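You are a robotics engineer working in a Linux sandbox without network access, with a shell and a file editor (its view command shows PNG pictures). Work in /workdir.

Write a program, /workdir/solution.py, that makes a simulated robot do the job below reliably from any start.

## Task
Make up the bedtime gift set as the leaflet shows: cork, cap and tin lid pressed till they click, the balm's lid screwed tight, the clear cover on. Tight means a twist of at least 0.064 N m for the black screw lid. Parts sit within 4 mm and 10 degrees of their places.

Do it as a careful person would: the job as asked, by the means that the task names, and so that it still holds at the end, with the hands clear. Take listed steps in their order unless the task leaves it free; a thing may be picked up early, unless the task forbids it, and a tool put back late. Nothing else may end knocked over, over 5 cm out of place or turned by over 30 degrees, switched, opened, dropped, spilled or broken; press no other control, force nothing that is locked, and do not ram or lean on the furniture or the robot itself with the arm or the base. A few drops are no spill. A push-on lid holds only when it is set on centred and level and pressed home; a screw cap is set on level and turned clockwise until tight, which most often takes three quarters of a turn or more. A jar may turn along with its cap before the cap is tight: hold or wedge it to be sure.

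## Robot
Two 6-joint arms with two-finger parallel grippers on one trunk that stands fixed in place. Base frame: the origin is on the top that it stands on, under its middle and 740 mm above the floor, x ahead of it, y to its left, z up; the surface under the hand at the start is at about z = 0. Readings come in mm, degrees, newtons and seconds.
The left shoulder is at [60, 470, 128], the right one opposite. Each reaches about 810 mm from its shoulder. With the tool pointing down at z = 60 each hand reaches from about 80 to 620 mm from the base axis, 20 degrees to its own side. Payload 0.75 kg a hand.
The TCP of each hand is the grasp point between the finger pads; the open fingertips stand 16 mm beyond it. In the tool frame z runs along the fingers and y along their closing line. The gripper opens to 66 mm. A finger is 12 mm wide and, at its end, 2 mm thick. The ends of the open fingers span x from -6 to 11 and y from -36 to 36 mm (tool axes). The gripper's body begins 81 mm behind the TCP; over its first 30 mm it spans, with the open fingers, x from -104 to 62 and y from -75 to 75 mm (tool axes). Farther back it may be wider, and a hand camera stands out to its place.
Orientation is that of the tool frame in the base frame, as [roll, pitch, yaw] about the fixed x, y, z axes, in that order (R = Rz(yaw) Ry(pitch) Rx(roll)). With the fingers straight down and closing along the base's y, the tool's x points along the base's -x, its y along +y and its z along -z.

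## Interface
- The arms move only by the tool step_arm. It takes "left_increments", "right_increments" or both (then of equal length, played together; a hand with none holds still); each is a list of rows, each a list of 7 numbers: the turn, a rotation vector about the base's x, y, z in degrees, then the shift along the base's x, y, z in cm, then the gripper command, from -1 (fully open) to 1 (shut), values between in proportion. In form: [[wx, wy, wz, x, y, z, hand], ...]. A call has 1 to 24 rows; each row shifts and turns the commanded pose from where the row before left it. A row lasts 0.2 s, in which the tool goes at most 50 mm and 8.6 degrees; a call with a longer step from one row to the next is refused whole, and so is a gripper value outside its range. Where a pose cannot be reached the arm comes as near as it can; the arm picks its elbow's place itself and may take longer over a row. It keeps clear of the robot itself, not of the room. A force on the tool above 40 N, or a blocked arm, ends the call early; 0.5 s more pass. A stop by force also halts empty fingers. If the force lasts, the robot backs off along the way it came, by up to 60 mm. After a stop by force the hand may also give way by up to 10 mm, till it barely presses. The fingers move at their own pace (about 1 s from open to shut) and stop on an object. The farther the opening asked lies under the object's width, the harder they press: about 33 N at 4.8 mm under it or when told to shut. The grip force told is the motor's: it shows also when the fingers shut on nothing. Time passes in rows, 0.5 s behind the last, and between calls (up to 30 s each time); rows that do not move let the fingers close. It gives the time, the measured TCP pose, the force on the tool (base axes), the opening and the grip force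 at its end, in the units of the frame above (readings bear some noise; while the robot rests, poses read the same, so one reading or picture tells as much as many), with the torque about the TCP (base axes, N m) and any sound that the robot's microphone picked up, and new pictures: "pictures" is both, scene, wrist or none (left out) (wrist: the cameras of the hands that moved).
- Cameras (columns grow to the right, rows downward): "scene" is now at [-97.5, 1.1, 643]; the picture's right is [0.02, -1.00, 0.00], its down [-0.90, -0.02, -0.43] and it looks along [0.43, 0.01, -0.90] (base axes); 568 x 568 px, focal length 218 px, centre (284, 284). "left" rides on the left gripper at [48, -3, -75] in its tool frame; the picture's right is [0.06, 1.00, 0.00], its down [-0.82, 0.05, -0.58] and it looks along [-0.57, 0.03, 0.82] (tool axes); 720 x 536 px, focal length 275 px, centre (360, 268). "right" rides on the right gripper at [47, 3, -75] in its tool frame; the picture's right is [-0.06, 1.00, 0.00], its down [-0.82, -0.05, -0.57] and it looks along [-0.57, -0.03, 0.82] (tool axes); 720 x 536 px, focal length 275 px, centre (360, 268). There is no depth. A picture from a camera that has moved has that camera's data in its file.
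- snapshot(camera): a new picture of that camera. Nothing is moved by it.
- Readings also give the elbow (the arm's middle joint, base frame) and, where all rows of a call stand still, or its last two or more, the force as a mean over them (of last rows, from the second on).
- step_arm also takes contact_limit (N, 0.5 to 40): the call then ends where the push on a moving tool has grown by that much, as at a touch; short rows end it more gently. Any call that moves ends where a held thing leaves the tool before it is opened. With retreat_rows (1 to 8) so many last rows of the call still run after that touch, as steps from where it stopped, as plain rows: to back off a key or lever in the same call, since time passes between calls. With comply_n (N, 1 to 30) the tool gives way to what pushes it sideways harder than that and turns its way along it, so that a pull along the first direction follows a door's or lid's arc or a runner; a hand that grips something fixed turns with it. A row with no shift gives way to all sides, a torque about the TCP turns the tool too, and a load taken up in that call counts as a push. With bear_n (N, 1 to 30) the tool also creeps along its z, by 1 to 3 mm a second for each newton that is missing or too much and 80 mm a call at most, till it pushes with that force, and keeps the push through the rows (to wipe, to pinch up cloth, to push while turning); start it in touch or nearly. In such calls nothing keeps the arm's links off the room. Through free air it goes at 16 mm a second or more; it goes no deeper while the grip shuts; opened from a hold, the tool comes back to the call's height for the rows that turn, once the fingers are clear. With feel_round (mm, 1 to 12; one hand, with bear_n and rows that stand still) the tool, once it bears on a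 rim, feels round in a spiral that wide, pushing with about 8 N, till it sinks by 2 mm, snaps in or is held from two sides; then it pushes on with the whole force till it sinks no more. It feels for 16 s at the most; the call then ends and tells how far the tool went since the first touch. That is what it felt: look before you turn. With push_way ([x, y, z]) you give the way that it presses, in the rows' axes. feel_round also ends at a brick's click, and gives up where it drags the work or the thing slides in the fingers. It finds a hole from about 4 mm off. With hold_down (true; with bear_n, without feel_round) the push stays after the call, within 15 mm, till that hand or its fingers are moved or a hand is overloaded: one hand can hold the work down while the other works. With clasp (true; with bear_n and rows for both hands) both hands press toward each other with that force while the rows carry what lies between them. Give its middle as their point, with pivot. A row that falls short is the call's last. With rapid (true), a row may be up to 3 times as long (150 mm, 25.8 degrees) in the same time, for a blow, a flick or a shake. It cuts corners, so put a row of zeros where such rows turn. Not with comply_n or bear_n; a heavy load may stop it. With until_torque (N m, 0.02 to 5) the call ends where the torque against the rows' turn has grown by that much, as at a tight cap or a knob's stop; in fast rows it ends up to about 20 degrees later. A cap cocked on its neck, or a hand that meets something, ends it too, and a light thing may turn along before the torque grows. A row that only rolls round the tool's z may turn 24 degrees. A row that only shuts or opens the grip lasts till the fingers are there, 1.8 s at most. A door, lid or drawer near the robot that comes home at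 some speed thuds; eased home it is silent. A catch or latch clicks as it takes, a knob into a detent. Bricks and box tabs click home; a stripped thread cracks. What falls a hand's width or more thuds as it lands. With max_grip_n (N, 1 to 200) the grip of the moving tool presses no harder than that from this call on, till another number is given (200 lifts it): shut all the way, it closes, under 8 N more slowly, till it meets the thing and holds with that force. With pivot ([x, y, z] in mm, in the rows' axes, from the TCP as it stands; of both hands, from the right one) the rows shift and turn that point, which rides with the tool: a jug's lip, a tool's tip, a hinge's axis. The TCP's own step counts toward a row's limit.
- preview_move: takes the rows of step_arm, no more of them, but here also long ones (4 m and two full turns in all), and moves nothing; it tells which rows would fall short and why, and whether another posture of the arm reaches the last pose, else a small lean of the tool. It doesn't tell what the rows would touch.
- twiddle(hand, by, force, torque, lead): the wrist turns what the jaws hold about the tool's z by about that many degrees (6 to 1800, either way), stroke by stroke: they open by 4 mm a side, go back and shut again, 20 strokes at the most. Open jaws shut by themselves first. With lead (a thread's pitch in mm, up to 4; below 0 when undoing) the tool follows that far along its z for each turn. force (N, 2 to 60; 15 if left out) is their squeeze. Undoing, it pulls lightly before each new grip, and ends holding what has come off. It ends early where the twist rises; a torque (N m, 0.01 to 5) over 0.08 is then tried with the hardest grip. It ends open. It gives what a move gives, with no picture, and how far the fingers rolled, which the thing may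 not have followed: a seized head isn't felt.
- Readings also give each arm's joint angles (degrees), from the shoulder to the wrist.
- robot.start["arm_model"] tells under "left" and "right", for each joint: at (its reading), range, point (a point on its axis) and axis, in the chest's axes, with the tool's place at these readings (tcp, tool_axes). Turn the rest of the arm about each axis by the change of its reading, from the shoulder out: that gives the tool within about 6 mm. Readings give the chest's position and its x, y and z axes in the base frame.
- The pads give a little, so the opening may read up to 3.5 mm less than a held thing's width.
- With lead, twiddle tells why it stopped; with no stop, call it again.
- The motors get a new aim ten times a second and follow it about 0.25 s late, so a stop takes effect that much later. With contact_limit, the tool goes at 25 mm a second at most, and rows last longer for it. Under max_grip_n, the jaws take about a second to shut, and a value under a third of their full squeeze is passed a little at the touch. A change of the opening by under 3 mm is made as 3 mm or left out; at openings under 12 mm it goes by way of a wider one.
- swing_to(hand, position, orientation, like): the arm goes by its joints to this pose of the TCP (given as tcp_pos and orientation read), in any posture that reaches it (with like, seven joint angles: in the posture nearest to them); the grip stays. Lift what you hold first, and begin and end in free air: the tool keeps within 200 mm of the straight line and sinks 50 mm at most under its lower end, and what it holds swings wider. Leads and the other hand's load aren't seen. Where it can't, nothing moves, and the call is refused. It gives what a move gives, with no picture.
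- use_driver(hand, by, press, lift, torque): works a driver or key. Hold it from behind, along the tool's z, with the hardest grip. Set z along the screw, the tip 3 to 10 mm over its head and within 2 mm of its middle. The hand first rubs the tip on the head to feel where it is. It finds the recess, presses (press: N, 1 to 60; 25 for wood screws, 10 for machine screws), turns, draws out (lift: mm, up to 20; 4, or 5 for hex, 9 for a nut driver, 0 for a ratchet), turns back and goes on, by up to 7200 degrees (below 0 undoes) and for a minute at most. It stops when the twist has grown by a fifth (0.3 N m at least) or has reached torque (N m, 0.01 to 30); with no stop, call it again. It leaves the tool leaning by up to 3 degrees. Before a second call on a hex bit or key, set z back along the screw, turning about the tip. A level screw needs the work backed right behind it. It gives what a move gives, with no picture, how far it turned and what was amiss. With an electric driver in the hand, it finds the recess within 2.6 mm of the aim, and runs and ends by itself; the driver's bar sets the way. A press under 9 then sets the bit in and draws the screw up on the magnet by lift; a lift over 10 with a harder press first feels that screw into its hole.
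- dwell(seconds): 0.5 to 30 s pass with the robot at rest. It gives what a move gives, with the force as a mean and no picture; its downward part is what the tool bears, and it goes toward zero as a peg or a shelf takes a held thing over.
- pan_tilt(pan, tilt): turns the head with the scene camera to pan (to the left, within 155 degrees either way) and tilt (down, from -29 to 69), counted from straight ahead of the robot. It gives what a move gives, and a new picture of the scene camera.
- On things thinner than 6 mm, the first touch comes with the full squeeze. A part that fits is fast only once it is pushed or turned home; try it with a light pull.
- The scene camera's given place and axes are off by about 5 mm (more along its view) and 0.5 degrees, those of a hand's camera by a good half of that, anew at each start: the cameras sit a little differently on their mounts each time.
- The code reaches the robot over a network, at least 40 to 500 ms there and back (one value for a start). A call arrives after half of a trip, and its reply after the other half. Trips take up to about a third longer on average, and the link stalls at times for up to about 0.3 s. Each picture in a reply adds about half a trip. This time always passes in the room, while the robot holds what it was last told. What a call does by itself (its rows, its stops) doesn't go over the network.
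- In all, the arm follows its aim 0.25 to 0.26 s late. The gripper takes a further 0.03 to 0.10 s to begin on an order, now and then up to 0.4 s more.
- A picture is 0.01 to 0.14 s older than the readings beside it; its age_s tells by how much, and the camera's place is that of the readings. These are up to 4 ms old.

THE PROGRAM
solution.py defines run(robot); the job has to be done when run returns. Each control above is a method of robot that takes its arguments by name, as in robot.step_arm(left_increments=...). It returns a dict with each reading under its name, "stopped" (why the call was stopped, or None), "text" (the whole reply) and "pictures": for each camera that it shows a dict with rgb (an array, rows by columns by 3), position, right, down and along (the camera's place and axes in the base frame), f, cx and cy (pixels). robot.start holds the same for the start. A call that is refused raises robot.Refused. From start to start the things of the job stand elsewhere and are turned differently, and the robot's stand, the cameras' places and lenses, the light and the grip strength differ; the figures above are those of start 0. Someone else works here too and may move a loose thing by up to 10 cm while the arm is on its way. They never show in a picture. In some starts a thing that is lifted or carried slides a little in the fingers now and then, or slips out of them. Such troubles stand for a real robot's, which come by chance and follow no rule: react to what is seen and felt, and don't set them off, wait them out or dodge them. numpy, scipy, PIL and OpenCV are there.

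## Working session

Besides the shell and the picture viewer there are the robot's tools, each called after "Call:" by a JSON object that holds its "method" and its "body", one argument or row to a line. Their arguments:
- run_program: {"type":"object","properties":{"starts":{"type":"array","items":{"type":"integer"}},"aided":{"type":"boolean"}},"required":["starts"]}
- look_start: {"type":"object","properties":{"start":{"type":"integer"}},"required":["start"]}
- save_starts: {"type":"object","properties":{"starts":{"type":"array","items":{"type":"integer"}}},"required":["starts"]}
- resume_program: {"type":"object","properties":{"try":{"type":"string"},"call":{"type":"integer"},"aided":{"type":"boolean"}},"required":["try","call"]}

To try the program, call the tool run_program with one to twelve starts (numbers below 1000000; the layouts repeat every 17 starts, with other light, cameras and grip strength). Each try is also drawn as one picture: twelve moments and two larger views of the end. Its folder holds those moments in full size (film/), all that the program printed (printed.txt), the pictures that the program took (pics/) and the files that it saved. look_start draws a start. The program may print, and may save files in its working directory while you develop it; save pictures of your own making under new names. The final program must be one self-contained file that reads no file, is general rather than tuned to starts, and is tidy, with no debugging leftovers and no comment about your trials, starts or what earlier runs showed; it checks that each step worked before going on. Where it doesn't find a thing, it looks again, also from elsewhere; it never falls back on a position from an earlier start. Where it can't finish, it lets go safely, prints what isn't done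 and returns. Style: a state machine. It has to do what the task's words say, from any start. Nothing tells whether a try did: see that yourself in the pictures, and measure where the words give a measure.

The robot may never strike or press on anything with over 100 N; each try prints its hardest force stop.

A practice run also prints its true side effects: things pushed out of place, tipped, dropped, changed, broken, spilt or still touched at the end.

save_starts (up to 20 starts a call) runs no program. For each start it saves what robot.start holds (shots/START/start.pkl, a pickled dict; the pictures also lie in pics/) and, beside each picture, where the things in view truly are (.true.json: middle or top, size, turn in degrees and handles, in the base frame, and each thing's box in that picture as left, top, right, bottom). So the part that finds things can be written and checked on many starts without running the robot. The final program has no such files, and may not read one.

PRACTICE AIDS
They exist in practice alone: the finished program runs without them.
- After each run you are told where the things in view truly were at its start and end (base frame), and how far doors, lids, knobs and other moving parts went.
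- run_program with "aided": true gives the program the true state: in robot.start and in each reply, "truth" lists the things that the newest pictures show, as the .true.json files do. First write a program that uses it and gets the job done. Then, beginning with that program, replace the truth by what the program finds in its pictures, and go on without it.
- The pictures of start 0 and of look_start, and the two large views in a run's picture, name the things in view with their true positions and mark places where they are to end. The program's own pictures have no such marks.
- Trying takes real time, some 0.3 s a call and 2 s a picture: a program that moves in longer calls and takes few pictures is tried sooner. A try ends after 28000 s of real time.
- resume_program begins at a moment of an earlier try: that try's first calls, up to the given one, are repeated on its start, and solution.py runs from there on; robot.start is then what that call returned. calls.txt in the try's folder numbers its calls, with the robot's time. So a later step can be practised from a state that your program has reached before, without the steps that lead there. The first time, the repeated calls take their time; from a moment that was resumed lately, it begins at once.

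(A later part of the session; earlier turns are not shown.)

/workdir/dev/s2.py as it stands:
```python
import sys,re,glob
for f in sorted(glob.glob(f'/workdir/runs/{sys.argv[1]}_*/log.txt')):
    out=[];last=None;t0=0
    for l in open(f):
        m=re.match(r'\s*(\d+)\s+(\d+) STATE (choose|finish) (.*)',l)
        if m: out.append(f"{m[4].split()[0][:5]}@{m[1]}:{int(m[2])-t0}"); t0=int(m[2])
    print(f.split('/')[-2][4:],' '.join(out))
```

```bash
cd /workdir; cat src/h_plan.py; sed -n 1,200p src/i_job.py
```

```text
# ---------------------------------------------------------------- choosing grips and ways

PAD = 2.3  # the middle of the finger pads, along the tool's x
ALL_ROUND = range(-180, 180, 15)
SQUARE = (0, 90, 180, -90)


class Fit:
    """Where a part belongs, and how it is held on its way there.

    It ends at place on its host, which it first meets entry mm above that. The fingers close on
    the point, depth mm beyond the TCP, with at most force newtons; widths gives the part's width for
    each yaw that the hand may have. closure names the state that makes a lid fast. way lists heights
    over the place, each with the part's shift along its x and its tilt about its y there.
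    """

    def __init__(self, host, place, entry, point, widths, depth=10.0, force=HARDEST, closure=None,
                 way=((0, 0, 0),)):
        self.host, self.place, self.entry = host, shift(*place), entry
        self.point, self.depth, self.force = point, depth, force
        self.widths = widths if isinstance(widths, dict) else dict.fromkeys(ALL_ROUND, widths)
        self.soft, self.closure, self.way = force < HARDEST, closure, np.array(way)

    def sidestep(self, height):
        aside, tilt = (np.interp(height, self.way[:, 0], column) for column in self.way.T[1:])
        return shift(aside, 0, 0) @ turn("y", tilt)


def in_foam(name, height, widths):
    return Fit("foam", (*HOLES[name], 0), FOAM_TOP, (0, 0, height), widths)


def on_top(host, place, entry, height, width, closure="press", **options):
    return Fit(host, (0, 0, place), entry, (0, 0, height), width, 12.5, closure=closure, **options)


# The leaflet's steps, in their order.
FITS = {
    # Its near edge goes in first and is drawn against the wall, which squares it.
    "foam": Fit("box", (0, 0, FLOOR), BOX_TOP - FLOOR + 9, (32.5, 31.5, 10.5), {2.5: 24.7, -177.5: 24.7},
                force=12, way=((0, -3, 0), (15, -4, -3), (27, -3, -8), (30, 4, -8))),
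    "salts jar": in_foam("salts jar", 36, 42),
    "mist bottle": in_foam("mist bottle", 48, 32),
    "candle tin": in_foam("candle tin", 32, 50),
    "tin lid": on_top("candle tin", 40, 8, 7.5, 52),
    "spray cap": on_top("mist bottle", 70, 12.3, 13, 25),
    "cork": on_top("salts jar", 56.7, 7.3, 14, 35, force=11),
    "balm jar": in_foam("balm jar", 31, dict.fromkeys(SQUARE, 36)),
    "tea caddy": in_foam("tea caddy", 42, {0: 28, 180: 28, 90: 40, -90: 40}),
    "screw lid": on_top("balm jar", 37.2, 7.3, 7.5, 34, "screw"),
    "green roll-on": in_foam("green roll-on", 52, 21.5),
    "purple roll-on": in_foam("purple roll-on", 52, 21.5),
    "cover": Fit("box", (0, 0, FLOOR), BOX_TOP - FLOOR, (0, 0, 110.5), {90: 20, -90: 20}),
}


def raised(pose, height):
    return shift(0, 0, height) @ pose


def underside(shape):
    """Points that stand for the shape when it is carried over other things."""
    low, high = shape.corners.min(0), shape.corners.max(0)
    if shape.radius < 40:
        return shape.corners
    return np.array([(x, y, 0) for x in np.linspace(low[0], high[0], 9)
                     for y in np.linspace(low[1], high[1], 13)])


class Plan:
    """hold: the hand's pose on the part; spin: the part's yaw in its place."""

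    def __init__(self, arm, hold, spin, width):
        self.arm, self.hold, self.spin, self.width = arm, hold, spin, width
        self.opening = min(width + 17, WIDEST)


def plan_transfer(world, arm, part, shunned):
    """The best way for this arm to hold the part, other than the shunned ones; None if there is none."""
    fit = FITS[part.name]
    terrain = world.terrain(part)
    seat = world.parts[fit.host].pose() @ fit.place
    turning = fit.closure == "screw"
    options = []
    for yaw, width in fit.widths.items():
        for lean in (0,) if turning else (0, 7, 14, 21, 28, 35, -7, -14, -21, -28):
            hold = (upright(*fit.point, yaw) @ turn("y", -lean) @ DOWN
                    @ shift(0 if turning else -PAD, 0, -fit.depth))
            pick = part.pose() @ hold
            at_pick = terrain.room(apply(pick, hand_points(Plan(arm, hold, 0, width).opening)))
            if not at_pick or arm.chain.stretch(raised(pick, 90)) > 0.985:
                continue
            tried = sum(plan.arm is arm and norm(motion(hold, plan.hold)[3:]) < 0.3 for plan in shunned)
            for spin in wrap(np.arange(0, 360, part.shape.period or 15)):
                place = seat @ turn("z", spin) @ hold
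                stretch = arm.chain.stretch(raised(place, min(fit.entry, 28) + 40))
                at_place = stretch < 0.985 and terrain.room(apply(place, hand_points(width + 8)))
                if at_place:
                    label_astray = (fit.host == "foam") * (5 * (spin != 0) + abs(spin) / 45)
                    cost = (abs(lean) / 7 + 12 / at_pick + 12 / at_place + 60 * max(0, stretch - 0.94)
                            + 0.7 * (awkward(arm, pick) + awkward(arm, place)) + label_astray + 3 * tried)
                    options.append((cost, pick, place, Plan(arm, hold, spin, width)))
    for cost, pick, place, plan in sorted(options, key=lambda option: option[0])[:80]:
        if all(arm.solve(pose, margin=10) is not None for pose in (pick, place)):
            note("plan", arm.side, part.name, "cost", cost, "yaw", yaw_of(pick @ DOWN), yaw_of(place @ DOWN), "lean", tilt_of(pick @ DOWN), "spin", plan.spin, "stretch", arm.chain.stretch(place))  #D
            return plan
    return None


def awkward(arm, pose):
    """0 with the hand's camera on the side of the shoulder, 2 with it on the far side."""
    out = pose[:2, 3] - arm.chain.shoulder[:2]
    return 1 + pose[:2, 0] @ out / norm(out) / max(norm(pose[:2, 0]), 0.3)


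def overlook(arm, spot, height):
    """A pose from which the hand's camera sees that spot."""
    x, y = out = np.asarray(spot[:2]) - arm.chain.shoulder[:2]
    at = arm.chain.shoulder[:2] + out * np.clip(norm(out), 230, 540) / norm(out)
    return within_reach(arm, upright(*at, height, np.degrees(np.arctan2(y, x))) @ DOWN)


def within_reach(arm, pose):
    """The pose, with the fingers leaning outward if the arm is too short otherwise."""
    out = np.r_[pose[:2, 3] - arm.chain.shoulder[:2], 0]
    lean = np.r_[0, 0, 0, np.cross(out, (0, 0, 1)) / norm(out) * np.radians(2)]
    for _ in range(25):
        if arm.chain.stretch(pose) < 0.988:
            break
        pose = nudge(pose, lean)
    return pose


def route(world, arm, goal):
    """Poses that lead up, over everything in the way and down to the goal."""
    start, end = arm.pose(), arm.solve(goal)
    if end is None:
        raise Trouble(f"the {arm.side} arm cannot reach where it has to go")
    first, last = (q + arm.joints.error_at(q) for q in (arm.q, end))
    way = gap(goal, start)
    turned = max(norm(way[3:]), abs((last - first)[[0, 5]] @ (1, -1)) if abs(last[5] - first[5]) > 2 else 0)
    count = int(max(norm(way[:2]) / 36, np.degrees(turned) / 7)) + 1
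    shares = np.array([0] + eased(count))
    poses = [frame(arm.chain.forward(first + (last - first) * s)[0][:3, :3], start[:3, 3] + way[:3] * s)
             for s in shares]
    points = hand_points(round(max(arm.width, arm.opening)))
    if arm.load:
        points = np.vstack([points, apply(arm.load.value, underside(arm.load.shape))])
    terrain = world.terrain(arm.load)
    needed = np.array([p[2, 3] + max(0, 16 - terrain.headroom(apply(p, points), 18)) for p in poses])
    heights = np.minimum(np.maximum.accumulate(needed), np.maximum.accumulate(needed[::-1])[::-1])
    heights = np.maximum(heights, np.maximum(np.r_[heights[0], heights[:-1]], np.r_[heights[1:], heights[-1]]) - 12)
    heights = np.max(heights[:, None] - 30 * np.abs(np.subtract.outer(*[np.arange(len(poses))] * 2)), axis=0)
    over = [within_reach(arm, raised(p, h - p[2, 3])) for p, h in zip(poses, heights)]
    up = arm.line(start, over[0], 22) if heights[0] > start[2, 3] + 2 else []
    down = arm.line(over[-1], goal, 22) if heights[-1] > goal[2, 3] + 2 else [goal]
    return up + over[1:] + down


# ---------------------------------------------------------------- the job

ATTEMPTS = 7  # troubles that one part may bring before the job is given up
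TIGHT = 0.2  # N m beyond the wrist's friction: three times the twist that is asked for
THREAD = 480  # degrees that the screw lid runs freely at the least
TIP = (2.5, 0, 17.06)  # the end of the shut fingers, in the tool frame


class Job:
    """A state machine: each state does one thing, checks it, and names the next state."""

    def __init__(self, robot):
        self.robot = robot
        self.world = World(robot)
        self.to_do = list(FITS)
        self.arm = self.world.arms["left"]
        self.part = self.fit = self.plan = self.home = None
        self.shunned, self.troubles, self.fast = [], 0, False
        self.turned, self.twists = 0, [0.05, 0.05]

    def run(self, state="survey"):
        while state:
            trace_state(self, state)  #D
            try:
                state = getattr(self, state)()
            except (Trouble, self.robot.Refused) as trouble:
                print(f"{state}: {trouble}")
                note("TROUBLE", state, trouble)  #D
                self.troubles += 1
                state = "recover" if self.troubles < ATTEMPTS else "finish" if self.troubles < ATTEMPTS + 3 else None
        print("Not done: " + ", ".join(self.to_do) if self.to_do else "The gift set is made up.")

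    # ------------------------------------------------------------ states

    def survey(self):
        world = self.world
        for arm in world.arms.values():
            world.fit(arm.view(), arm.fingers, least=0.7)
        self.glance(self.robot.start, "box", *BOARDS)
        for arm in world.arms.values():
            world.scan(arm.view(), seek=False)
        for arm in world.arms.values():
            self.park(arm)
        for tilt in (60, 45):
            if not world.parts["leaflet"].trust:
                self.glance(self.robot.pan_tilt(pan=0, tilt=tilt), "leaflet", "box", *BOARDS)
        box = world.parts["box"]
        for board in [world.parts[name] for name in reversed(BOARDS) if world.parts[name].trust]:
            arm = self.nearest_idle(board.pose()[:2, 3])
            for spot in around(board, 55):
                self.look_over(arm, spot, 300)
            self.find(box)
            self.look_over(arm, box.pose()[:2, 3], 170)
        for name in FITS:
            self.find(world.parts[name])
        return "choose"

    def choose(self):
        if not self.to_do:
            return "finish"
        self.part, self.fit = self.world.parts[self.to_do[0]], FITS[self.to_do[0]]
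        self.plan, self.shunned, self.troubles, self.fast, self.turned = None, [], 0, False, 0
        return "approach"

    def approach(self):
        """Hovers over the part, and makes sure that it and its neighbours are where they were."""
        world, part = self.world, self.part
        for _ in range(4):
            self.find(world.parts["box"])
            self.find(part)
            self.plan = self.choose_grip()
            arm = self.arm = self.plan.arm
            self.take_turn(arm)
            arm.opening = self.plan.opening
            expected = part.pose()
            self.travel(arm, raised(expected @ self.plan.hold, self.clearing() + 20))
            there = part in world.scan(arm.view())
            strayed = motion(part.pose(), expected)
            free = world.terrain(part).room(apply(part.pose() @ self.plan.hold, hand_points(arm.opening)))
            if there and free and norm(strayed[:3]) < 15 and norm(strayed[3:]) < 0.2:
                return "grasp"
        raise Trouble(f"the {part.name} is not where it seems to be")

    def grasp(self):
        world, arm, part, fit, plan = self.world, self.arm, self.part, self.fit, self.plan
        self.reach_round()
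        self.home, middle = part.pose(), shift(*fit.point)
        planned = inv(plan.hold) @ middle
        astray = gap(inv(arm.pose()) @ self.home @ middle, planned) * (1, 0, 1, 0, 1, 0)
        arm.set_fingers(0, fit.force)
        note("closed", arm.width, "of", plan.width, "force", arm.squeeze)  #D
        if not self.gripping():
            raise Trouble(f"the fingers have missed the {part.name}")
        world.belief.put(part, arm.hand, nudge(planned, astray) @ inv(middle), doubt(0, 0))
        world.belief.loosen(part, self.in_fingers(0.9, 2.5 if self.large() else 0.4))
        arm.load, arm.sounds, self.turned = part, "", 0
        arm.go(raised(arm.pose(), 25), 8, look=True)
        self.check_load(arm.view())
        note("in hand vs plan", deg6(motion(inv(part.value), plan.hold)), "width", arm.width)  #D
        return "carry"

    def carry(self):
        world, arm, box = self.world, self.arm, self.world.parts["box"]
        for _ in range(3):
            self.find(box)
            self.take_turn(arm)
            self.travel(arm, within_reach(arm, self.hand_for(self.fit.entry + 32)))
            view = arm.view()
            self.check_load(view)
            if self.check_host(view, on_plane(5, 2.5)):
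                return "insert"
            box.trust = 0.0
        raise Trouble("the box is not where it seems to be")

    def insert(self):
        arm, entry = self.arm, self.fit.entry
        for _ in range(5):
            self.line_up()
            self.lower(2 if self.fit.closure else entry - 3)
            for beyond in () if self.fit.closure else (3, 8):
                height = self.height()
                if 1.2 < height < entry - 3:
                    heights = np.linspace(height, -beyond, 2 + int(height / 2.5))[1:]
                    arm.follow([self.hand_for(h) for h in heights], look=True, free=False)
                    note("down", deg6(self.offset()), arm.reply[arm.side + "_force"])  #D
            view = arm.view()
            self.check_load(view)
            self.check_host(view, on_plane(2, 1))
            note("seen", deg6(self.offset()), "entry", entry, self.robot.told(self.part.name))  #D
            if self.seated(6):
                return "screw" if self.fit.closure == "screw" else "release"
        raise Trouble(f"the {self.part.name} does not go into its place")

    def screw(self):
        """Turns the lid clockwise till the twist has risen or the wrist can turn no farther."""
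        arm, stiff = self.arm, 0
        while not self.fast and arm.rolled() < 155:
            step = min(4 if stiff else 8 if self.turned >= THREAD else 24, 160 - arm.rolled())
            arm.roll(step)
            if not self.gripping():
                raise Trouble("the fingers have lost the screw lid")
            self.turned += step
            self.twists.append(arm.twist())
            friction = np.median(self.twists)
            stiff = stiff + 1 if arm.twist() > friction + TIGHT / 2 else 0
            note("SCREW", self.turned, "T", arm.twist(), "fr", friction, "Fz", arm.reply[arm.side + "_force"][2], "w", arm.width, self.robot.told("screw lid"), (self.robot.told("balm jar") or [0, 0])[1], (self.robot.told("box") or [0, 0])[1])  #D
            if arm.twist() > friction + TIGHT:
                arm.play([], 3)
                self.fast = arm.twist() > friction + 0.75 * TIGHT
                note("SCREW held", arm.twist())  #D
            if stiff == 6:  # the box may be turning along
                arm.sink(self.part.pose()[:3, 3], 14)
        if self.fast and self.turned < 120:
            arm.roll(-self.turned - 15)
            self.fast, self.turned = False, 0
            raise Trouble("the screw lid is cocked on its neck")
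        arm.bear(arm.q, self.part.pose()[:3, 3], 0)
        return "release"

    def regrip(self):
        """Takes hold of the screw lid anew, with the wrist turned back."""
        arm, part, plan = self.arm, self.part, self.plan
        if self.turned > 900:
            self.troubles = ATTEMPTS
            raise Trouble("the screw lid does not get tight")
        back = yaw_of(arm.pose()) + arm.rolled() + 110 - yaw_of(part.pose() @ plan.hold)
        plan.hold, arm.opening = turn("z", back) @ plan.hold, plan.opening
        self.travel(arm, raised(part.pose() @ plan.hold, 28))
        view = arm.view()
        self.check_host(view, on_plane(3, 1.5))
        self.world.fit(view, part)
        self.reach_round()
        arm.set_fingers(0)
        note("closed", arm.width, "force", arm.squeeze, "rolled", arm.rolled())  #D
        if not self.gripping() or arm.width > plan.width + 0.5:
            raise Trouble("the fingers have missed the screw lid")
        arm.sink(part.pose()[:3, 3], 4)
        return "screw"

    def release(self):
        self.let_go()
        self.suppose_seated()
        self.world.belief.loosen(self.world.parts["box"], on_plane(3, 2.5) if self.large() else on_plane(1, 0.5))
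        return "inspect"

    def inspect(self):
        """Makes sure that the part sits in its place; if it seems not to, looks from other sides too."""
        world, arm, part, box = self.world, self.arm, self.part, self.world.parts["box"]
        if self.fit.closure == "press":
            self.fast = "snap" in arm.sounds
        for aside in (0, 40, -40):
            self.find(box)
            self.take_turn(arm)
            self.suppose_seated()
            x, y, top = apply(part.pose(), (0, 0, part.shape.height))
            over = within_reach(arm, raised(part.pose() @ self.plan.hold, self.clearing()))
            self.travel(arm, overlook(arm, (x, y + aside), top + 55) if aside else over)
            view = arm.view()
```

```bash
cd /workdir; sed -n 200,501p src/i_job.py; cat dev/main.py build.sh
```

```text
            view = arm.view()
            box.trust *= self.check_host(view, on_plane(3, 1.5), least=0.35 if part.name == "cover" else 0.5)
            there = box.trust and world.fit(view, part, doubt((3, 3, 9), (6, 7, 3 * bool(part.shape.period))))
            note("RESULT", part.name, there, deg6(self.offset()), self.robot.told(part.name), "box", self.robot.told("box"))  #D
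            if there and self.seated():
                if self.fit.closure and not self.fast:
                    return "press" if self.fit.closure == "press" else "regrip"
                self.to_do.pop(0)
                return "choose"
        world.belief.hand_over(part, None)
        part.trust *= bool(there)
        raise Trouble(f"the {part.name} does not sit in its place")

    def press(self):
        """Presses a lid home with the ends of the shut fingers."""
        world, arm, part = self.world, self.arm, self.part
        facing = frame(arm.pose()[:3, :3]) @ shift(*-np.array(TIP))

        def top():
            return apply(part.pose(), (0, 0, part.shape.height))

        def over():
            return apply(arm.pose(), TIP) - top()

        arm.set_fingers(0)
        arm.go(shift(*top() + (0, 0, 7)) @ facing, 8, shake=3)
        for _ in range(4):
            error = gap(shift(*top() + (0, 0, 5)) @ facing, arm.pose())
            note("tip err", deg6(error))  #D
            if norm(error[:2]) < 1.5:
                break
            arm.correct(error)
        for _ in range(3):
            if arm.lag(top()) < 2.5:
                arm.sink(top(), max(0, over()[2]) + 3)
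        touching = arm.q
        note("touch", over(), arm.lag(top()), arm.reply[arm.side + "_force"])  #D
        try:
            for force in (3, 5.5, 8, 10, 12, 14, 16, 19):
                if "snap" not in arm.sounds:
                    touching = touching - 0.7 * arm.turns_for(np.r_[over()[:2], 0, 0, 0, 0])
                    arm.bear(touching, top(), force)
                    note("press", force, over(), arm.reply[arm.side + "_force"], self.robot.told(part.name))  #D
        except Trouble:
            pass
        arm.bear(touching, top(), 0)
        world.belief.loosen(part, doubt((0.5, 0.5, 2), (1, 1, 0)))
        world.belief.loosen(world.parts["box"], on_plane(1, 0.5))
        arm.go(raised(arm.pose(), 15), 8)
        arm.opening = self.plan.opening
        if "snap" not in arm.sounds:
            raise Trouble(f"the {part.name} has not clicked")
        return "inspect"

    def recover(self):
        world, arm, part = self.world, self.arm, self.part
        if not part:
            return "survey"
        arm.play([], 1)
        if arm.load and self.turned:
            return "release"
        if arm.load and not self.gripping():
            if norm(self.offset()[:2]) < 25:
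                return "release"
            world.stand(part, upright(*part.pose()[:2, 3], 0))
            part.trust, part.looks, arm.load = 0.0, part.shape, None
        if arm.load and self.troubles % 2:
            return "carry"
        if arm.load:
            self.put_back()
        elif self.plan:
            arm.set_fingers(max(arm.width, self.plan.opening))
        if part.parent:
            return "inspect"
        self.shunned += [self.plan] if self.plan else []
        return "approach"

    def finish(self):
        if self.arm.load:
            self.put_back()
        for arm in self.world.arms.values():
            self.park(arm)
        return None

    # ------------------------------------------------------------ looking

    def glance(self, reply, *names):
        """Seeks large things in a picture of the scene camera."""
        world = self.world
        view = world.scene(reply)
        for part in [world.parts[name] for name in names if not world.parts[name].trust]:
            world.search(view, [part])
            if part.trust:
                world.belief.loosen(part, on_plane(3, 1.5))
                part.trust = FOUND

    def nearest_idle(self, spot):
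        idle = [arm for arm in self.world.arms.values() if not arm.load]
        return min(idle, key=lambda arm: norm(arm.chain.shoulder[:2] - spot))

    def look_over(self, arm, spot, height):
        self.take_turn(arm)
        arm.opening = WIDEST
        self.travel(arm, overlook(arm, spot, height))
        view = arm.view()
        self.world.fit(view, arm.fingers, least=0.7)
        self.world.scan(view)

    def find(self, part):
        """Looks from ever farther afield until the part shows."""
        last = around(part, 0) + around(part, 70) if part.value is not None else []
        places = [spot for other in self.world.present() if other.name in FLATS for spot in around(other, 80)]
        table = [np.array((x, y)) for y in (450, 150, -150, -450) for x in (200, 400)]
        for spot in last + places + table:
            if part.trust:
                return
            self.look_over(self.nearest_idle(spot), spot, 240)
        if not part.trust:
            self.troubles += 3
            raise Trouble(f"the {part.name} is not to be seen")

    def check_host(self, view, wider, least=0.45):
        """Updates the box and what bears the part in it; tells whether the box is there."""
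        world, host = self.world, self.world.parts[self.fit.host]
        there = world.fit(view, world.parts["box"], wider, least=least, slack=0.3 if host.parent else 0.1)
        foam = world.parts["foam"]
        if foam.parent and foam is not self.part:
            world.belief.loosen(foam, on_plane(0.3, 0.15))
            there = world.fit(view, foam, least=0.6) or there
        if host.name not in FLATS:
            world.belief.loosen(host, on_plane(0.3, 0.15 * bool(host.shape.period)))
            world.fit(view, host)
        return there is not False

    def check_load(self, view):
        """Updates where the part sits in the fingers."""
        world, part = self.world, self.part
        if not self.gripping():
            raise Trouble(f"the {part.name} has slipped out")
        if self.fit.soft:
            if self.large():
                world.belief.loosen(part, self.in_fingers(2.5, 4))
            across = shift(*self.fit.point) @ turn("z", 0 if self.large() else yaw_of(self.plan.hold))
            world.fit_squash(view, part, across, self.arm.width / self.plan.width)
        world.belief.loosen(part, self.in_fingers(0.15, 0.2 if self.large() else 0.03))
        world.fit(view, part, self.in_fingers(3.5, 4 if self.large() else 0), self.in_fingers(7, 14))

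    # ------------------------------------------------------------ moving

    def travel(self, arm, goal, look=True):
        arm.follow(route(self.world, arm, goal), look)
        if arm.adrift:
            arm.anchor()

    def parking(self, arm):
        x, y, _ = arm.chain.shoulder
        return overlook(arm, (x + 270, y - 70 * np.sign(y)), 260)

    def park(self, arm):
        if norm(arm.pose()[:3, 3] - self.parking(arm)[:3, 3]) > 40 or arm.adrift:
            self.travel(arm, self.parking(arm), look=False)

    def take_turn(self, arm):
        """Gets the other arm out of this one's way."""
        for other in self.world.arms.values():
            if other is not arm:
                self.park(other)

    def choose_grip(self):
        where = self.part.pose()[:3, 3]
        for arm in sorted(self.world.arms.values(), key=lambda a: norm(a.chain.shoulder - where)):
            plan = plan_transfer(self.world, arm, self.part, self.shunned)
            if plan:
                return plan
        self.look_over(self.nearest_idle(where[:2]), where[:2], 170)
        raise Trouble(f"no grip on the {self.part.name} leaves room for the hand")

    def reach_round(self):
        """Lowers the open fingers round the part."""
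        arm, part, hold = self.arm, self.part, self.plan.hold
        arm.go(raised(part.pose() @ hold, 0.5), 12, look=True)
        if self.world.fit(arm.view(), part, on_plane(3, 3), least=0.36) is False:
            part.trust *= bool(part.parent)
            raise Trouble(f"the {part.name} is not between the fingers")
        for left in range(4, -1, -1):
            error = gap(part.pose() @ hold, arm.pose())
            miss = norm(error[:3] * (1, 1, 1 if self.fit.closure else 0.5))
            note("grip err", deg6(error), arm.reply[arm.side + "_force"])  #D
            if miss < 1.7 or not left:
                break
            if miss > 9 or (left < 3 and miss > 4):
                raise Trouble(f"the fingers do not get round the {part.name}")
            arm.correct(0.75 * error)

    def line_up(self):
        """Brings the part just over its place, so that the shoulder's arc leads into it."""
        arm, part, entry = self.arm, self.part, self.fit.entry
        watched = self.large() and not self.fit.soft
        allowed = 2.2 if len(self.fit.way) > 1 else 0.85
        if self.height() > entry + 20:
            arm.go(self.hand_for(entry + 14), 7)
        elif self.height() < entry + 8:
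            arm.go(raised(arm.pose(), entry + 12 - self.height()), 7)
        arm.go(self.hand_for(entry + 4.5), 4, look=True, shake=self.shake())
        for attempt in range(7):
            if attempt < 2 or watched:
                view = arm.view()
                self.check_load(view)
                self.check_host(view, on_plane(2, 1))
            error, point = gap(self.target(entry), part.pose()), part.pose()[:3, 3]
            over, arc = -error[2], arm.rates(point)[:3, SHOULDER]
            error[:2] += over * arc[:2] / arc[2]
            error[5] *= bool(part.shape.period)
            note("hover", deg6(error), "over", over)  #D
            astray = norm(error[:2]) + abs(error[5]) * part.shape.radius * 0.7
            if not 1.0 < over < 9 or astray > 3.3 + allowed:
                arm.go(self.hand_for(entry + 11), 4)
                arm.go(self.hand_for(entry + 4.5), 4, look=attempt < 1 or watched, shake=self.shake())
            elif astray > allowed:
                arm.trim(point, error, self.shake(), look=attempt < 1 or watched)
            else:
                return

    def lower(self, height):
        """Sinks the part to that height over its place, and wiggles it where something bears it."""
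        arm = self.arm
        for _ in range(5):
            point = self.part.pose()[:3, 3]
            left, lag = self.height() - height, max(0, arm.lag(point))
            if left < 0 or lag > 9:
                return
            arm.sink(point, min(left + 2.5 + lag / 2, 13 - lag), self.shake() * (lag > 3.5))
            note("sunk", left, "lag", lag, arm.lag(point), deg6(self.offset()), arm.reply[arm.side + "_force"])  #D

    def let_go(self):
        arm, part = self.arm, self.part
        arm.ease(part.pose()[:3, 3])
        self.world.belief.hand_over(part, None)
        part.looks, arm.load = part.shape, None
        arm.set_fingers(self.plan.width + 9)

    def suppose_seated(self):
        part, fit = self.part, self.fit
        self.world.belief.put(part, self.world.parts[fit.host], fit.place @ turn("z", self.plan.spin),
                              doubt((0.6, 0.6, 0.8 + bool(fit.closure)), (1, 1, 1.5 * bool(part.shape.period))))

    def put_back(self):
        """Sets the part down where it was taken from."""
        arm, part = self.arm, self.part
        self.travel(arm, raised(self.home, 12) @ inv(part.value), look=False)
        arm.go(raised(self.home, -2) @ inv(part.value), 4, free=False)
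        self.let_go()
        self.world.belief.put(part, None, self.home, doubt((3, 3, 0.5), (0.3, 0.3, 3)))

    # ------------------------------------------------------------ measures

    def seat(self):
        return self.world.parts[self.fit.host].pose() @ self.fit.place @ turn("z", self.plan.spin)

    def target(self, height):
        """The part's pose when it is so high over its place."""
        return raised(self.seat() @ self.fit.sidestep(height), height)

    def hand_for(self, height):
        return self.target(height) @ inv(self.part.value)

    def offset(self):
        return gap(self.part.pose(), self.seat())

    def height(self):
        return self.offset()[2]

    def seated(self, leeway=0.0):
        """Whether the part is in its place; a lid that is not yet fast may stand proud."""
        offset = self.offset()
        proud = self.fit.entry - 2.5 if self.fit.closure and not self.fast else 3.0
        slant = 2 + leeway / 2 if self.large() else 8
        return norm(offset[:2]) < 3.5 + leeway and offset[2] < proud and np.degrees(norm(offset[3:5])) < slant

    def clearing(self):
        """How far the hand has to rise from its hold to be well clear of the part."""
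        return self.part.shape.height - self.fit.point[2] + 32

    def large(self):
        return self.part.shape.radius > 50

    def shake(self):
        return 1.5 if self.large() else 3.0

    def gripping(self):
        arm, width = self.arm, self.plan.width
        return arm.squeeze > 3.5 and (4 if self.fit.soft else width - 6) < arm.width < width + 5

    def in_fingers(self, mm, degrees):
        """The doubt of the held part's pose, if it may have slid and turned so much in the fingers."""
        A = adjoint(inv(self.part.value) @ shift(PAD, 0, self.fit.depth))
        return A @ doubt((mm, 0.6 * mm, mm), (0.6 * degrees, degrees, 0.6 * degrees)) @ A.T


def around(part, apart):
    """The part's middle, or two spots so far before and behind it."""
    return [part.pose()[:2, 3] + (x, 0) for x in sorted({-apart, apart})]


def run(robot):
    Job(Spy(robot)).run()
#!/bin/sh
# usage: build.sh [extra files]; concatenates src/*.py (and the extras) into solution.py
cd /workdir; cat src/*.py "$@" > solution.py
```

```bash
cd /workdir; ls runs/017_start22 | head -20; ls runs/017_start22 | wc -l; grep -n TROUBLE runs/017_start*/log.txt | cut -c1-220; python3 dev/s2.py 017 | tail -20; cat dev/trace.py
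```

```text
calls.txt
film
film.png
log.txt
pics
printed.txt
replies.pkl
solution.py
state012.pkl
state016.pkl
state023.pkl
state028.pkl
state041.pkl
state046.pkl
state053.pkl
state057.pkl
state074.pkl
state078.pkl
state086.pkl
state095.pkl
168
runs/017_start21/log.txt:605:200   532 TROUBLE regrip the fingers do not get round the screw lid
runs/017_start22/log.txt:238: 58   213 TROUBLE carry the right arm stopped: stopped in row 11 (right hand): the held thing left the tool; the commanded pose is now the measured one
start17 None@12:68 foam@26:49 salts@41:42 mist@55:42 candl@67:36 tin@88:53 spray@113:61 cork@134:59 balm@146:38 tea@157:35 screw@219:141 green@232:44 purpl@244:41 cover@257:43 cover@257:0
start18 None@12:65 foam@26:47 salts@44:41 mist@60:41 candl@72:32 tin@95:44 spray@119:50 cork@141:60 balm@153:36 tea@167:37 screw@228:125 green@240:36 purpl@254:41 cover@273:56 cover@273:0
start19 None@12:66 foam@26:47 salts@40:35 mist@53:33 candl@65:29 tin@87:45 spray@107:43 cork@130:54 balm@143:34 tea@155:34 screw@218:121 green@234:40 purpl@254:46 cover@270:62 cover@270:0
start21 None@12:63 foam@25:51 salts@41:40 mist@57:40 candl@71:36 tin@93:46 spray@120:59 cork@147:64 balm@159:35 tea@171:34 screw@242:136 green@260:47 purpl@277:43 cover@295:54 cover@295:0
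start22 None@12:73 foam@23:42 salts@41:45 mist@53:36 candl@74:63 tin@95:49 spray@116:50 cork@136:57 balm@152:43 tea@165:40 screw@227:132 green@240:42 purpl@254:42 cover@272:115 cover@272:0
start24 None@12:71 foam@24:41 salts@36:33 mist@49:36 candl@64:36 tin@84:46 spray@108:50 cork@132:58 balm@144:36 tea@158:37 screw@220:121 green@235:41 purpl@248:37 cover@266:53 cover@266:0
start25 None@12:49 foam@28:49 salts@45:38 mist@57:34 candl@68:28 tin@90:46 spray@113:47 cork@137:57 balm@152:37 tea@168:38 screw@233:126 green@245:37 purpl@261:40 cover@273:37 cover@273:0
start27 None@12:72 foam@24:50 salts@36:38 mist@52:43 candl@64:36 tin@85:51 spray@105:50 cork@127:61 balm@141:42 tea@154:43 screw@221:144 green@235:44 purpl@250:45 cover@271:65 cover@271:0
start30 None@12:67 foam@25:45 salts@38:40 mist@50:38 candl@65:42 tin@84:50 spray@107:56 cork@128:61 balm@140:40 tea@153:43 screw@213:139 green@225:41 purpl@243:53 cover@258:52 cover@258:0
start32 None@12:51 foam@26:45 salts@40:36 mist@51:32 candl@69:39 tin@90:43 spray@111:45 cork@129:47 balm@140:32 tea@153:39 screw@214:121 green@225:34 purpl@243:44 cover@265:57 cover@265:0
start33 None@12:58 foam@25:46 salts@40:43 mist@54:41 candl@72:48 tin@95:56 spray@115:51 cork@134:53 balm@145:36 tea@161:42 screw@223:137 green@235:42 purpl@253:52 cover@275:68 cover@275:0
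start7 None@12:62 foam@28:51 salts@41:34 mist@53:34 candl@65:30 tin@88:50 spray@110:45 cork@130:50 balm@145:37 tea@160:41 screw@225:123 green@239:39 purpl@251:35 cover@271:54 cover@271:0


# ---------------------------------------------------------------- DEV
import pickle, time
np.set_printoptions(precision=2, suppress=True, linewidth=200, sign=' ')
DEV = dict(calls=0, t=0, shots={}, n=0)
TRUE = {'box':'purple gift box base','foam':'pink foam insert','salts jar':'bath salts jar','mist bottle':'pillow mist bottle','candle tin':'travel candle tin','purple roll-on':'purple roll-on oil','green roll-on':'green roll-on oil','balm jar':'square balm jar','tea caddy':'teal tea caddy','cork':'cork stopper','spray cap':'white spray cap','tin lid':'copper tin lid','screw lid':'black screw lid','cover':'clear gift cover','goods board':'gift goods board','packaging board':'gift packaging board','leaflet':'gift set leaflet'}


def note(*a):
    f = lambda x: f'{x:.2f}' if isinstance(x, (float, np.floating)) else str(x)
    with open('log.txt', 'a') as o:
        o.write(f"{DEV['calls']:3d} {DEV['t']:5.0f} " + ' '.join(map(f, a)) + '\n')


def deg6(d):
    return np.r_[d[:3], np.degrees(d[3:])]


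def trace_state(job, state):
    if state in ('approach', 'carry', 'press', 'screw') and not job.troubles:
        checkpoint(job, state)
    note('STATE', state, job.part and job.part.name)
    if state == 'choose' and not job.part:
        for n, p in job.world.parts.items():
            T = job.robot.pose(n)
            note('  map', n, f'{p.trust:.2f}', None if p.value is None else deg6(gap(p.pose(), T))[[0, 1, 2, 5]] if T is not None else p.pose()[:3, 3])


def trace_fit(world, view, part, m, extra, good, least):
    if m.seen < .12 or (least > .5 and not good):
        return
    pose = world.belief.guess(part, view.camera)[0]
    note(f"   fit {part.name} {'ok' if good else 'BAD'} s{m.support:.2f} v{m.seen:.2f} u{m.surprise:.0f}", 'wide' if np.any(extra) else '', deg6(motion(m.pose, pose)))
    trace_draw(world, view, part, m.pose, good)


def trace_search(world, view, part, m):
    note(f"   search {part.name} w{weight(m):.2f} s{m.support:.2f} v{m.seen:.2f}", '' if m.pose is None else (view.camera.pose() @ m.pose)[:3, 3]) if weight(m) > .3 else 0
    if weight(m) > .35: trace_draw(world, view, part, m.pose, weight(m) >= .5)


def trace_draw(world, view, part, pose, good):
    if not hasattr(view, 'canvas'):
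        view.canvas = cv2.resize((255 * (view.rgb / 255.) ** .75).astype(np.uint8)[..., ::-1], None, fx=2, fy=2, interpolation=cv2.INTER_CUBIC)
        DEV['n'] += 1
        view.file = f"v{DEV['calls']:03d}_{DEV['n'] % 10}.jpg"
    pts = view.lines(part.looks, pose, world.blockers(view, *world.laden(part)[0]))[0]
    for u in view.project(apply(pose, pts)) * 2 + .5:
        cv2.circle(view.canvas, tuple(np.int32(u * 16)), 16, (0, 255, 0) if good else (0, 0, 255), -1, cv2.LINE_AA, 4)
    cv2.imwrite(view.file, view.canvas, [cv2.IMWRITE_JPEG_QUALITY, 85])


class Spy:
    def __init__(s, robot):
        s.r = robot; s.start = robot.start; s.Refused = robot.Refused; s.truth = {}; s.see(robot.start)

    def see(s, r):
        for t in r.get('truth') or []:
            s.truth[t['name']] = t
        DEV['t'] = r.get('time_s', DEV['t'])

    def __getattr__(s, name):
        f = getattr(s.r, name)
        def g(*a, **k):
            r = f(*a, **k); DEV['calls'] += 1; s.see(r)
            with open('replies.pkl', 'ab') as o:
                pickle.dump((DEV['calls'], name, k, {q: v for q, v in r.items() if q != 'pictures'}), o)
            odd = {q: v for q, v in r.items() if v and not q.startswith(('left_', 'right_', 'chest', 'head', 'left joints', 'right joints')) and q not in ('pictures', 'text', 'truth', 'time_s', 'taken', 'stops so far')}
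            if odd:
                note('!!', name, odd)
            return r
        return g

    def told(s, name):
        t = s.truth.get(TRUE[name])
        return t and (t['centre'], t['yaw'], t['tilt'], t['foot_top_z'])

    def pose(s, name):
        t = s.truth.get(TRUE[name])
        return t and upright(*t['centre'][:2], t['foot_top_z'][0], wrap(t['yaw'] + 90, 180)) @ shift(-20.5 * (name == 'leaflet'), 0, 0)


def checkpoint(job, tag=''):
    arms = list(job.world.arms.values()); keep = [job.world.robot] + [a.reply for a in arms]
    job.world.robot = job.robot = None
    for a in arms:
        a.robot = None; a.reply = {k: v for k, v in a.reply.items() if k != 'pictures'}
    class P(pickle.Pickler):
        def reducer_override(self, o):
            return NotImplemented
        def persistent_id(self, o):
            if isinstance(o, type) and globals().get(o.__name__) is o: return 'class', o.__name__
            for n, sh in SHAPES.items():
                if o is sh: return 'shape', n
    import copyreg, io
    b = io.BytesIO(); P(b, 4).dump((job, DEV['calls']))
    open(f"state{DEV['calls']:03d}.pkl", 'wb').write(b.getvalue())
    job.world.robot = job.robot = keep[0]
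    for a, r in zip(arms, keep[1:]):
        a.robot = keep[0]; a.reply = r
    note('CHECKPOINT', tag)


def restore(data, robot):
    import io
    class U(pickle.Unpickler):
        def persistent_load(self, p):
            return globals()[p[1]] if p[0] == 'class' else SHAPES[p[1]] if p[0] == 'shape' else fingers(66)
    job, DEV['calls'] = U(io.BytesIO(data)).load()
    job.world.robot = job.robot = robot
    for a in job.world.arms.values():
        a.robot = robot
    return job
```

```bash
cd /workdir; cat dev/lg.sh; sed -n 585,650p runs/017_start21/log.txt | grep -v SCREW | cut -c1-190; echo -----; sed -n 222,300p runs/017_start22/log.txt | cut -c1-190
```

```text
#!/bin/bash
# lg.sh run from to [exclude regex]
awk -v a=$2 -v b=$3 '$1>=a && $1<=b' /workdir/runs/$1/log.txt | sed -E "s/\"[a-z]* joints allow a turn about the tool's z of\": \[[-0-9., ]*\],? ?//; s/'stops so far': '[^']*',? ?//; s/\(the readings are from.*//" | grep -v '{}$' | grep -Ev "${4:-XXXX}" | sed -E 's/ +/ /g; s/\[ /[/g; s/ \]/]/g' | cut -c1-${W:-170}
193   512 STATE release screw lid
194   514 STATE inspect screw lid
196   521    fit box ok s0.60 v0.69 u1  [-0.11  0.8   0.25  0.07  0.09 -0.02]
196   521    fit foam ok s0.90 v0.29 u0  [-0.02  0.2   0.04 -0.03 -0.06 -0.13]
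196   521    fit balm jar ok s0.80 v0.20 u15  [ 0.43  1.18  0.06 -0.07  0.04 -0.49]
196   521    fit screw lid ok s0.78 v1.00 u7  [ 0.64  0.38  1.74  1.92 -0.9   0.  ]
196   521 RESULT screw lid True [ 0.38  0.59  1.72  1.99 -0.04  0.03] ([274.0, 13.0, 52.0], -50.0, 0, [45.0, 58.0]) box ([310.0, 28.0, 17.0], -96.0, 0, [0.0, 34.0])
196   521 STATE regrip screw lid
197   527    fit box ok s0.56 v0.54 u2  [ 0.02  0.25  0.01  0.28  0.01  0.12]
197   527    fit foam ok s0.87 v0.25 u1  [-0.15  0.13 -0.04  0.02  0.11  0.07]
197   527    fit balm jar ok s0.77 v0.15 u3  [-0.05  0.44 -0.21 -0.12 -0.05 -0.02]
197   527    fit screw lid ok s0.59 v1.00 u7  [-0.45 -0.13  0.43  0.28  1.04  0.03]
198   530    fit screw lid ok s0.48 v1.00 u3  [-0.26 -0.22  0.09  0.03  0.41  0.01]
198   530 grip err [ 0.61 -2.1   1.46  0.11  0.4   0.06] [0.3, 3.1, 5.2]
199   531 grip err [ 1.28  0.52  6.31  0.49 -0.11 -0.35] [1.5, 3.3, 1.5]
200   532 grip err [ 1.16  1.93  6.14  0.77 -0.34  0.04] [-1.5, -2.5, -0.9]
200   532 TROUBLE regrip the fingers do not get round the screw lid
200   532 STATE recover screw lid
202   534 STATE inspect screw lid
203   536    fit box ok s0.60 v0.56 u2  [ 0.17 -0.18  0.21  0.13 -0.07  0.03]
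203   536    fit foam ok s0.90 v0.24 u0  [-0.15 -0.02  0.02  0.02 -0.05 -0.05]
203   536    fit balm jar ok s0.67 v0.17 u1  [ 0.14  0.06 -0.13 -0.07 -0.01  0.16]
203   536    fit screw lid ok s0.69 v1.00 u7  [-0.01 -0.03  2.48  1.53  1.81  0.01]
203   536 RESULT screw lid True [-0.04 -0.01  2.44  0.62  2.15 -0.01] ([274.0, 13.0, 52.0], -50.0, 0, [45.0, 58.0]) box ([310.0, 28.0, 17.0], -96.0, 0, [0.0, 34.0])
203   536 STATE regrip screw lid
204   539    fit box ok s0.60 v0.54 u2  [ 0.08  0.2   0.14  0.15  0.04  0.06]
204   539    fit foam ok s0.86 v0.21 u1  [-0.15  0.21 -0.02 -0.02  0.01 -0.03]
204   539    fit balm jar ok s0.74 v0.15 u1  [ 0.23 -0.03 -0.11 -0.07  0.    0.01]
204   539    fit screw lid ok s0.59 v1.00 u1  [-0.16  0.12  0.04  0.21  0.34 -0.  ]
205   541    fit screw lid ok s0.54 v1.00 u6  [-0.25 -0.39 -0.54 -0.06 -0.06  0.01]
205   541 grip err [-0.65  0.54 -1.07 -0.07 -0.04 -0.19] [1.8, 3.1, 4.7]
206   543 closed 32.80 force 33.30 rolled -112.10
207   544 STATE screw screw lid
220   562 STATE release screw lid
221   564 STATE inspect screw lid
223   574    fit box ok s0.59 v0.57 u1  [ 0.08 -0.42  0.3   0.19  0.05  0.08]
223   574    fit foam ok s0.94 v0.24 u1  [-0.13 -0.2   0.13  0.17  0.03 -0.03]
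223   574    fit balm jar ok s0.57 v0.19 u13  [-0.15 -1.03 -0.15  0.1  -0.06 -0.41]
223   574    fit screw lid ok s0.74 v0.83 u4  [-0.19 -0.09  0.71  1.04  1.68 -0.  ]
223   574 RESULT screw lid True [-0.16 -0.15  0.68  0.26  1.86 -0.01] ([273.0, 11.0, 50.0], 38.0, 0, [43.0, 56.0]) box ([310.0, 28.0, 17.0], -96.0, 0, [0.0, 34.0])
223   574 STATE regrip screw lid
224   577    fit box ok s0.60 v0.54 u2  [ 0.13  0.33 -0.13 -0.04  0.02  0.1 ]
224   577    fit foam ok s0.87 v0.21 u1  [-0.04  0.19 -0.11 -0.05 -0.   -0.03]
224   577    fit balm jar ok s0.73 v0.16 u2  [ 0.1  -0.2  -0.12  0.05 -0.01 -0.18]
224   577    fit screw lid ok s0.64 v0.82 u1  [-0.06  0.11 -0.12 -0.14  0.36 -0.03]
225   580    fit screw lid ok s0.57 v0.82 u2  [ 0.06  0.17 -0.15 -0.13 -0.25 -0.01]
225   580 grip err [ 1.26 -0.06 -0.24  0.12 -0.67 -0.  ] [2.1, 2.5, 5.2]
226   582 closed 32.50 force 33.60 rolled -110.98
227   584 STATE screw screw lid
-----
 53   196 STATE approach candle tin
 53   196 plan right candle tin cost 2.55 yaw 45.16 62.53 lean 0.04 spin 0.00 stretch 0.76
 54   200    fit goods board ok s0.99 v0.29 u0  [ 0.75  0.36  0.21 -0.06  0.04  0.08]
 54   200    fit box ok s0.54 v0.31 u3  [-0.79 -0.15 -0.23  0.12  0.09 -0.14]
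 54   200    fit green roll-on ok s0.60 v1.00 u6  [ 0.83  0.34  0.85 -0.01  0.08  0.04]
 54   200    fit candle tin ok s0.60 v1.00 u3  [ 0.17  0.63 -0.38 -0.03  0.12  0.05]
 54   200    fit tin lid ok s0.68 v0.21 u4  [ 0.7   0.34 -0.14 -0.    0.   -0.03]
 54   200 STATE grasp candle tin
 55   205    fit candle tin ok s0.56 v1.00 u11  [-0.03  0.08 -1.41 -0.08  0.28  0.01]
 55   205 grip err [ 0.67 -1.11 -1.45  0.03 -0.15  0.04] [4.5, 0.4, 5.0]
 56   207 closed 48.40 of 50 force 32.90
 57   209    fit candle tin ok s0.62 v0.94 u25 wide [  0.5    0.39 -17.9   -0.24   0.15   0.  ]
 57   209 in hand vs plan [  0.58   0.03 -19.18  -0.05  -0.12   0.  ] width 44.70
 57   209 CHECKPOINT carry
 57   209 STATE carry candle tin
 58   213 !! step_arm {'stopped': 'stopped in row 11 (right hand): the held thing left the tool; the commanded pose is now the measured one', 'stopped in row 11 (right hand)': 'the held thin
 58   213 TROUBLE carry the right arm stopped: stopped in row 11 (right hand): the held thing left the tool; the commanded pose is now the measured one
 58   213 STATE recover candle tin
 60   216 STATE approach candle tin
 63   220    fit fingers ok s0.93 v1.00 u1  [ 0.01  0.    0.02 -0.04  0.   -0.01]
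 63   220    fit box ok s0.79 v0.87 u1  [-0.19 -0.36  0.21  0.03  0.12  0.1 ]
 63   220    fit goods board ok s0.99 v0.35 u1  [ 0.96  0.67  0.13 -0.03 -0.03 -0.03]
 63   220    fit green roll-on ok s0.63 v1.00 u5  [ 0.41  0.92 -1.03  0.17  0.05  0.13]
 63   220    search purple roll-on w0.37 s0.39 v1.00 [ 321.63 -132.5    27.33]
 63   220    search candle tin w0.62 s0.70 v1.00 [ 349.88 -194.62   -5.82]
 63   220    search cork w0.32 s0.34 v0.71 [ 422.76  127.74    0.69]
 63   220    search tea caddy w0.42 s0.43 v0.82 [ 630.29  591.61    1.16]
 63   220 plan right candle tin cost 3.75 yaw -44.82 -27.56 lean 0.03 spin 0.00 stretch 0.76
 64   230    fit goods board ok s0.98 v0.79 u2  [ 0.63  1.03  0.96 -0.08 -0.02  0.06]
 64   230    fit spray cap ok s0.81 v1.00 u4  [ 1.58  0.84  0.75 -0.03  0.1   0.07]
 64   230    fit tin lid ok s0.81 v0.52 u2  [-0.21  0.14 -0.36 -0.13 -0.07  0.02]
 64   230    fit box ok s0.59 v0.37 u3  [ 0.52 -0.73 -0.51 -0.12 -0.05 -0.32]
 64   230    fit green roll-on ok s0.56 v1.00 u2  [-0.35  0.02 -0.51  0.1   0.1  -0.01]
 64   230    fit candle tin ok s0.51 v1.00 u1  [-0.42 -0.02  0.17  0.07  0.07  0.01]
 64   230    fit balm jar BAD s0.25 v0.41 u5  [ 0.08  0.55 -0.89  0.14  0.12  0.05]
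 64   230    search tea caddy w0.60 s0.81 v0.45 [ 371.92 -341.71    9.62]
 64   230 STATE grasp candle tin
 65   236    fit candle tin ok s0.60 v1.00 u10  [-0.13  0.45  1.47  0.07  0.05  0.01]
 65   236 grip err [-0.49  0.76  1.43 -0.12  0.21 -0.23] [1.9, 2.4, 5.5]
 66   238 closed 48.90 of 50 force 32.80
 67   240    fit candle tin ok s0.62 v1.00 u4  [-0.26 -0.09  1.89 -0.2  -0.05 -0.01]
 67   240 in hand vs plan [-1.08  0.15  3.09 -0.09  0.1  -0.  ] width 48.90
 67   240 STATE carry candle tin
 68   243    fit candle tin ok s0.64 v1.00 u1  [-0.09  0.1   0.09  0.05  0.06  0.01]
 68   243    fit box ok s0.63 v0.38 u1  [-0.14  0.1  -0.4  -0.03  0.04  0.19]
 68   243    fit foam ok s0.89 v0.32 u2  [ 0.21  0.06  0.2  -0.16 -0.02  0.04]
 68   243 STATE insert candle tin
 70   248    fit candle tin ok s0.64 v1.00 u1  [-0.07  0.03  0.03  0.02  0.09  0.02]
 70   248    fit box ok s0.55 v0.32 u3  [-0.11 -0.3  -0.35  0.05 -0.08 -0.02]
 70   248    fit foam ok s0.85 v0.28 u2  [-0.07  0.03 -0.07 -0.16 -0.01  0.09]
 70   248 hover [ 0.34 -0.09 -2.86 -0.11 -0.21  0.  ] over 2.86
 71   251 sunk 5.86 lag 0 1.33 [-0.3  -1.07 15.85 -0.7   0.61 -0.09] [-1.9, -3.6, 0.9]
 72   253 down [ 0.49  0.15 -0.69 -0.05 -0.34  0.29] [3.2, 2.0, 10.4]
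 72   253    fit candle tin ok s0.62 v0.82 u2  [ 0.14 -0.13  0.16  0.03  0.04  0.  ]
 72   253    fit box ok s0.53 v0.27 u2  [ 0.15  0.3  -0.05 -0.06 -0.04  0.07]
 72   253    fit foam ok s0.78 v0.26 u2  [ 0.09  0.2  -0.07 -0.13 -0.04  0.1 ]
 72   253 seen [ 0.47 -0.28 -0.59  0.04 -0.23  0.22] entry 20.00 ([330.0, -120.0, 30.0], -97.0, 0, [6.0, 54.0])
 72   253 STATE release candle tin
 73   257 STATE inspect candle tin
 74   259    fit box ok s0.57 v0.57 u0  [ 0.05 -0.38  0.01  0.01 -0.04 -0.11]
 74   259    fit foam ok s0.88 v0.36 u2  [-0.01  0.08  0.34 -0.04  0.01 -0.14]
 74   259    fit candle tin ok s0.57 v0.83 u2  [-0.1   0.15 -0.97  0.2   0.75 -0.  ]
 74   259 RESULT candle tin True [-0.13  0.11 -0.92 -0.04  0.75  0.  ] ([330.0, -120.0, 30.0], -97.0, 0, [6.0, 54.0]) box ([282.0, -69.0, 17.0], -73.0, 0, [0.0, 34.0])
 74   259 STATE choose candle tin
 74   259 CHECKPOINT approach
 74   259 STATE approach tin lid
 74   259 plan right tin lid cost 4.72 yaw 0.36 -27.65 lean 0.05 spin -45.00 stretch 0.77
 75   263    fit goods board ok s0.94 v0.41 u1  [ 0.68  0.95  0.69 -0.06 -0.07  0.  ]
 75   263    fit spray cap ok s0.94 v0.63 u4  [ 1.24  0.66 -0.33  0.04 -0.01  0.03]
 75   263    fit tin lid ok s0.78 v1.00 u2  [ 0.22  0.61  0.49  0.01 -0.05  0.03]
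 75   263    fit box ok s0.47 v0.30 u5  [ 0.17  0.71 -1.07 -0.16  0.05  0.07]
 75   263    fit green roll-on ok s0.49 v1.00 u4  [ 0.02  0.67 -0.43  0.07  0.07  0.07]
 75   263    fit purple roll-on ok s0.64 v0.32 u5 wide [-1.41  9.56 -0.3   0.03  0.07  3.12]
 75   263    fit tea caddy ok s0.57 v0.65 u9  [-0.07  1.71  0.01 -0.    0.1   0.01]
 75   263    fit screw lid ok s0.64 v1.00 u5  [ 0.67 -0.79 -0.52  0.15 -0.01  0.05]
 75   263 STATE grasp tin lid
 76   267    fit tin lid ok s0.82 v1.00 u6  [ 0.01 -0.11 -0.97 -0.03  0.18 -0.  ]
 76   267 grip err [-0.39  0.27  0.33 -0.15 -0.1   0.06] [1.7, 3.2, 4.9]
 77   269 closed 51.00 of 52 force 32.90
```

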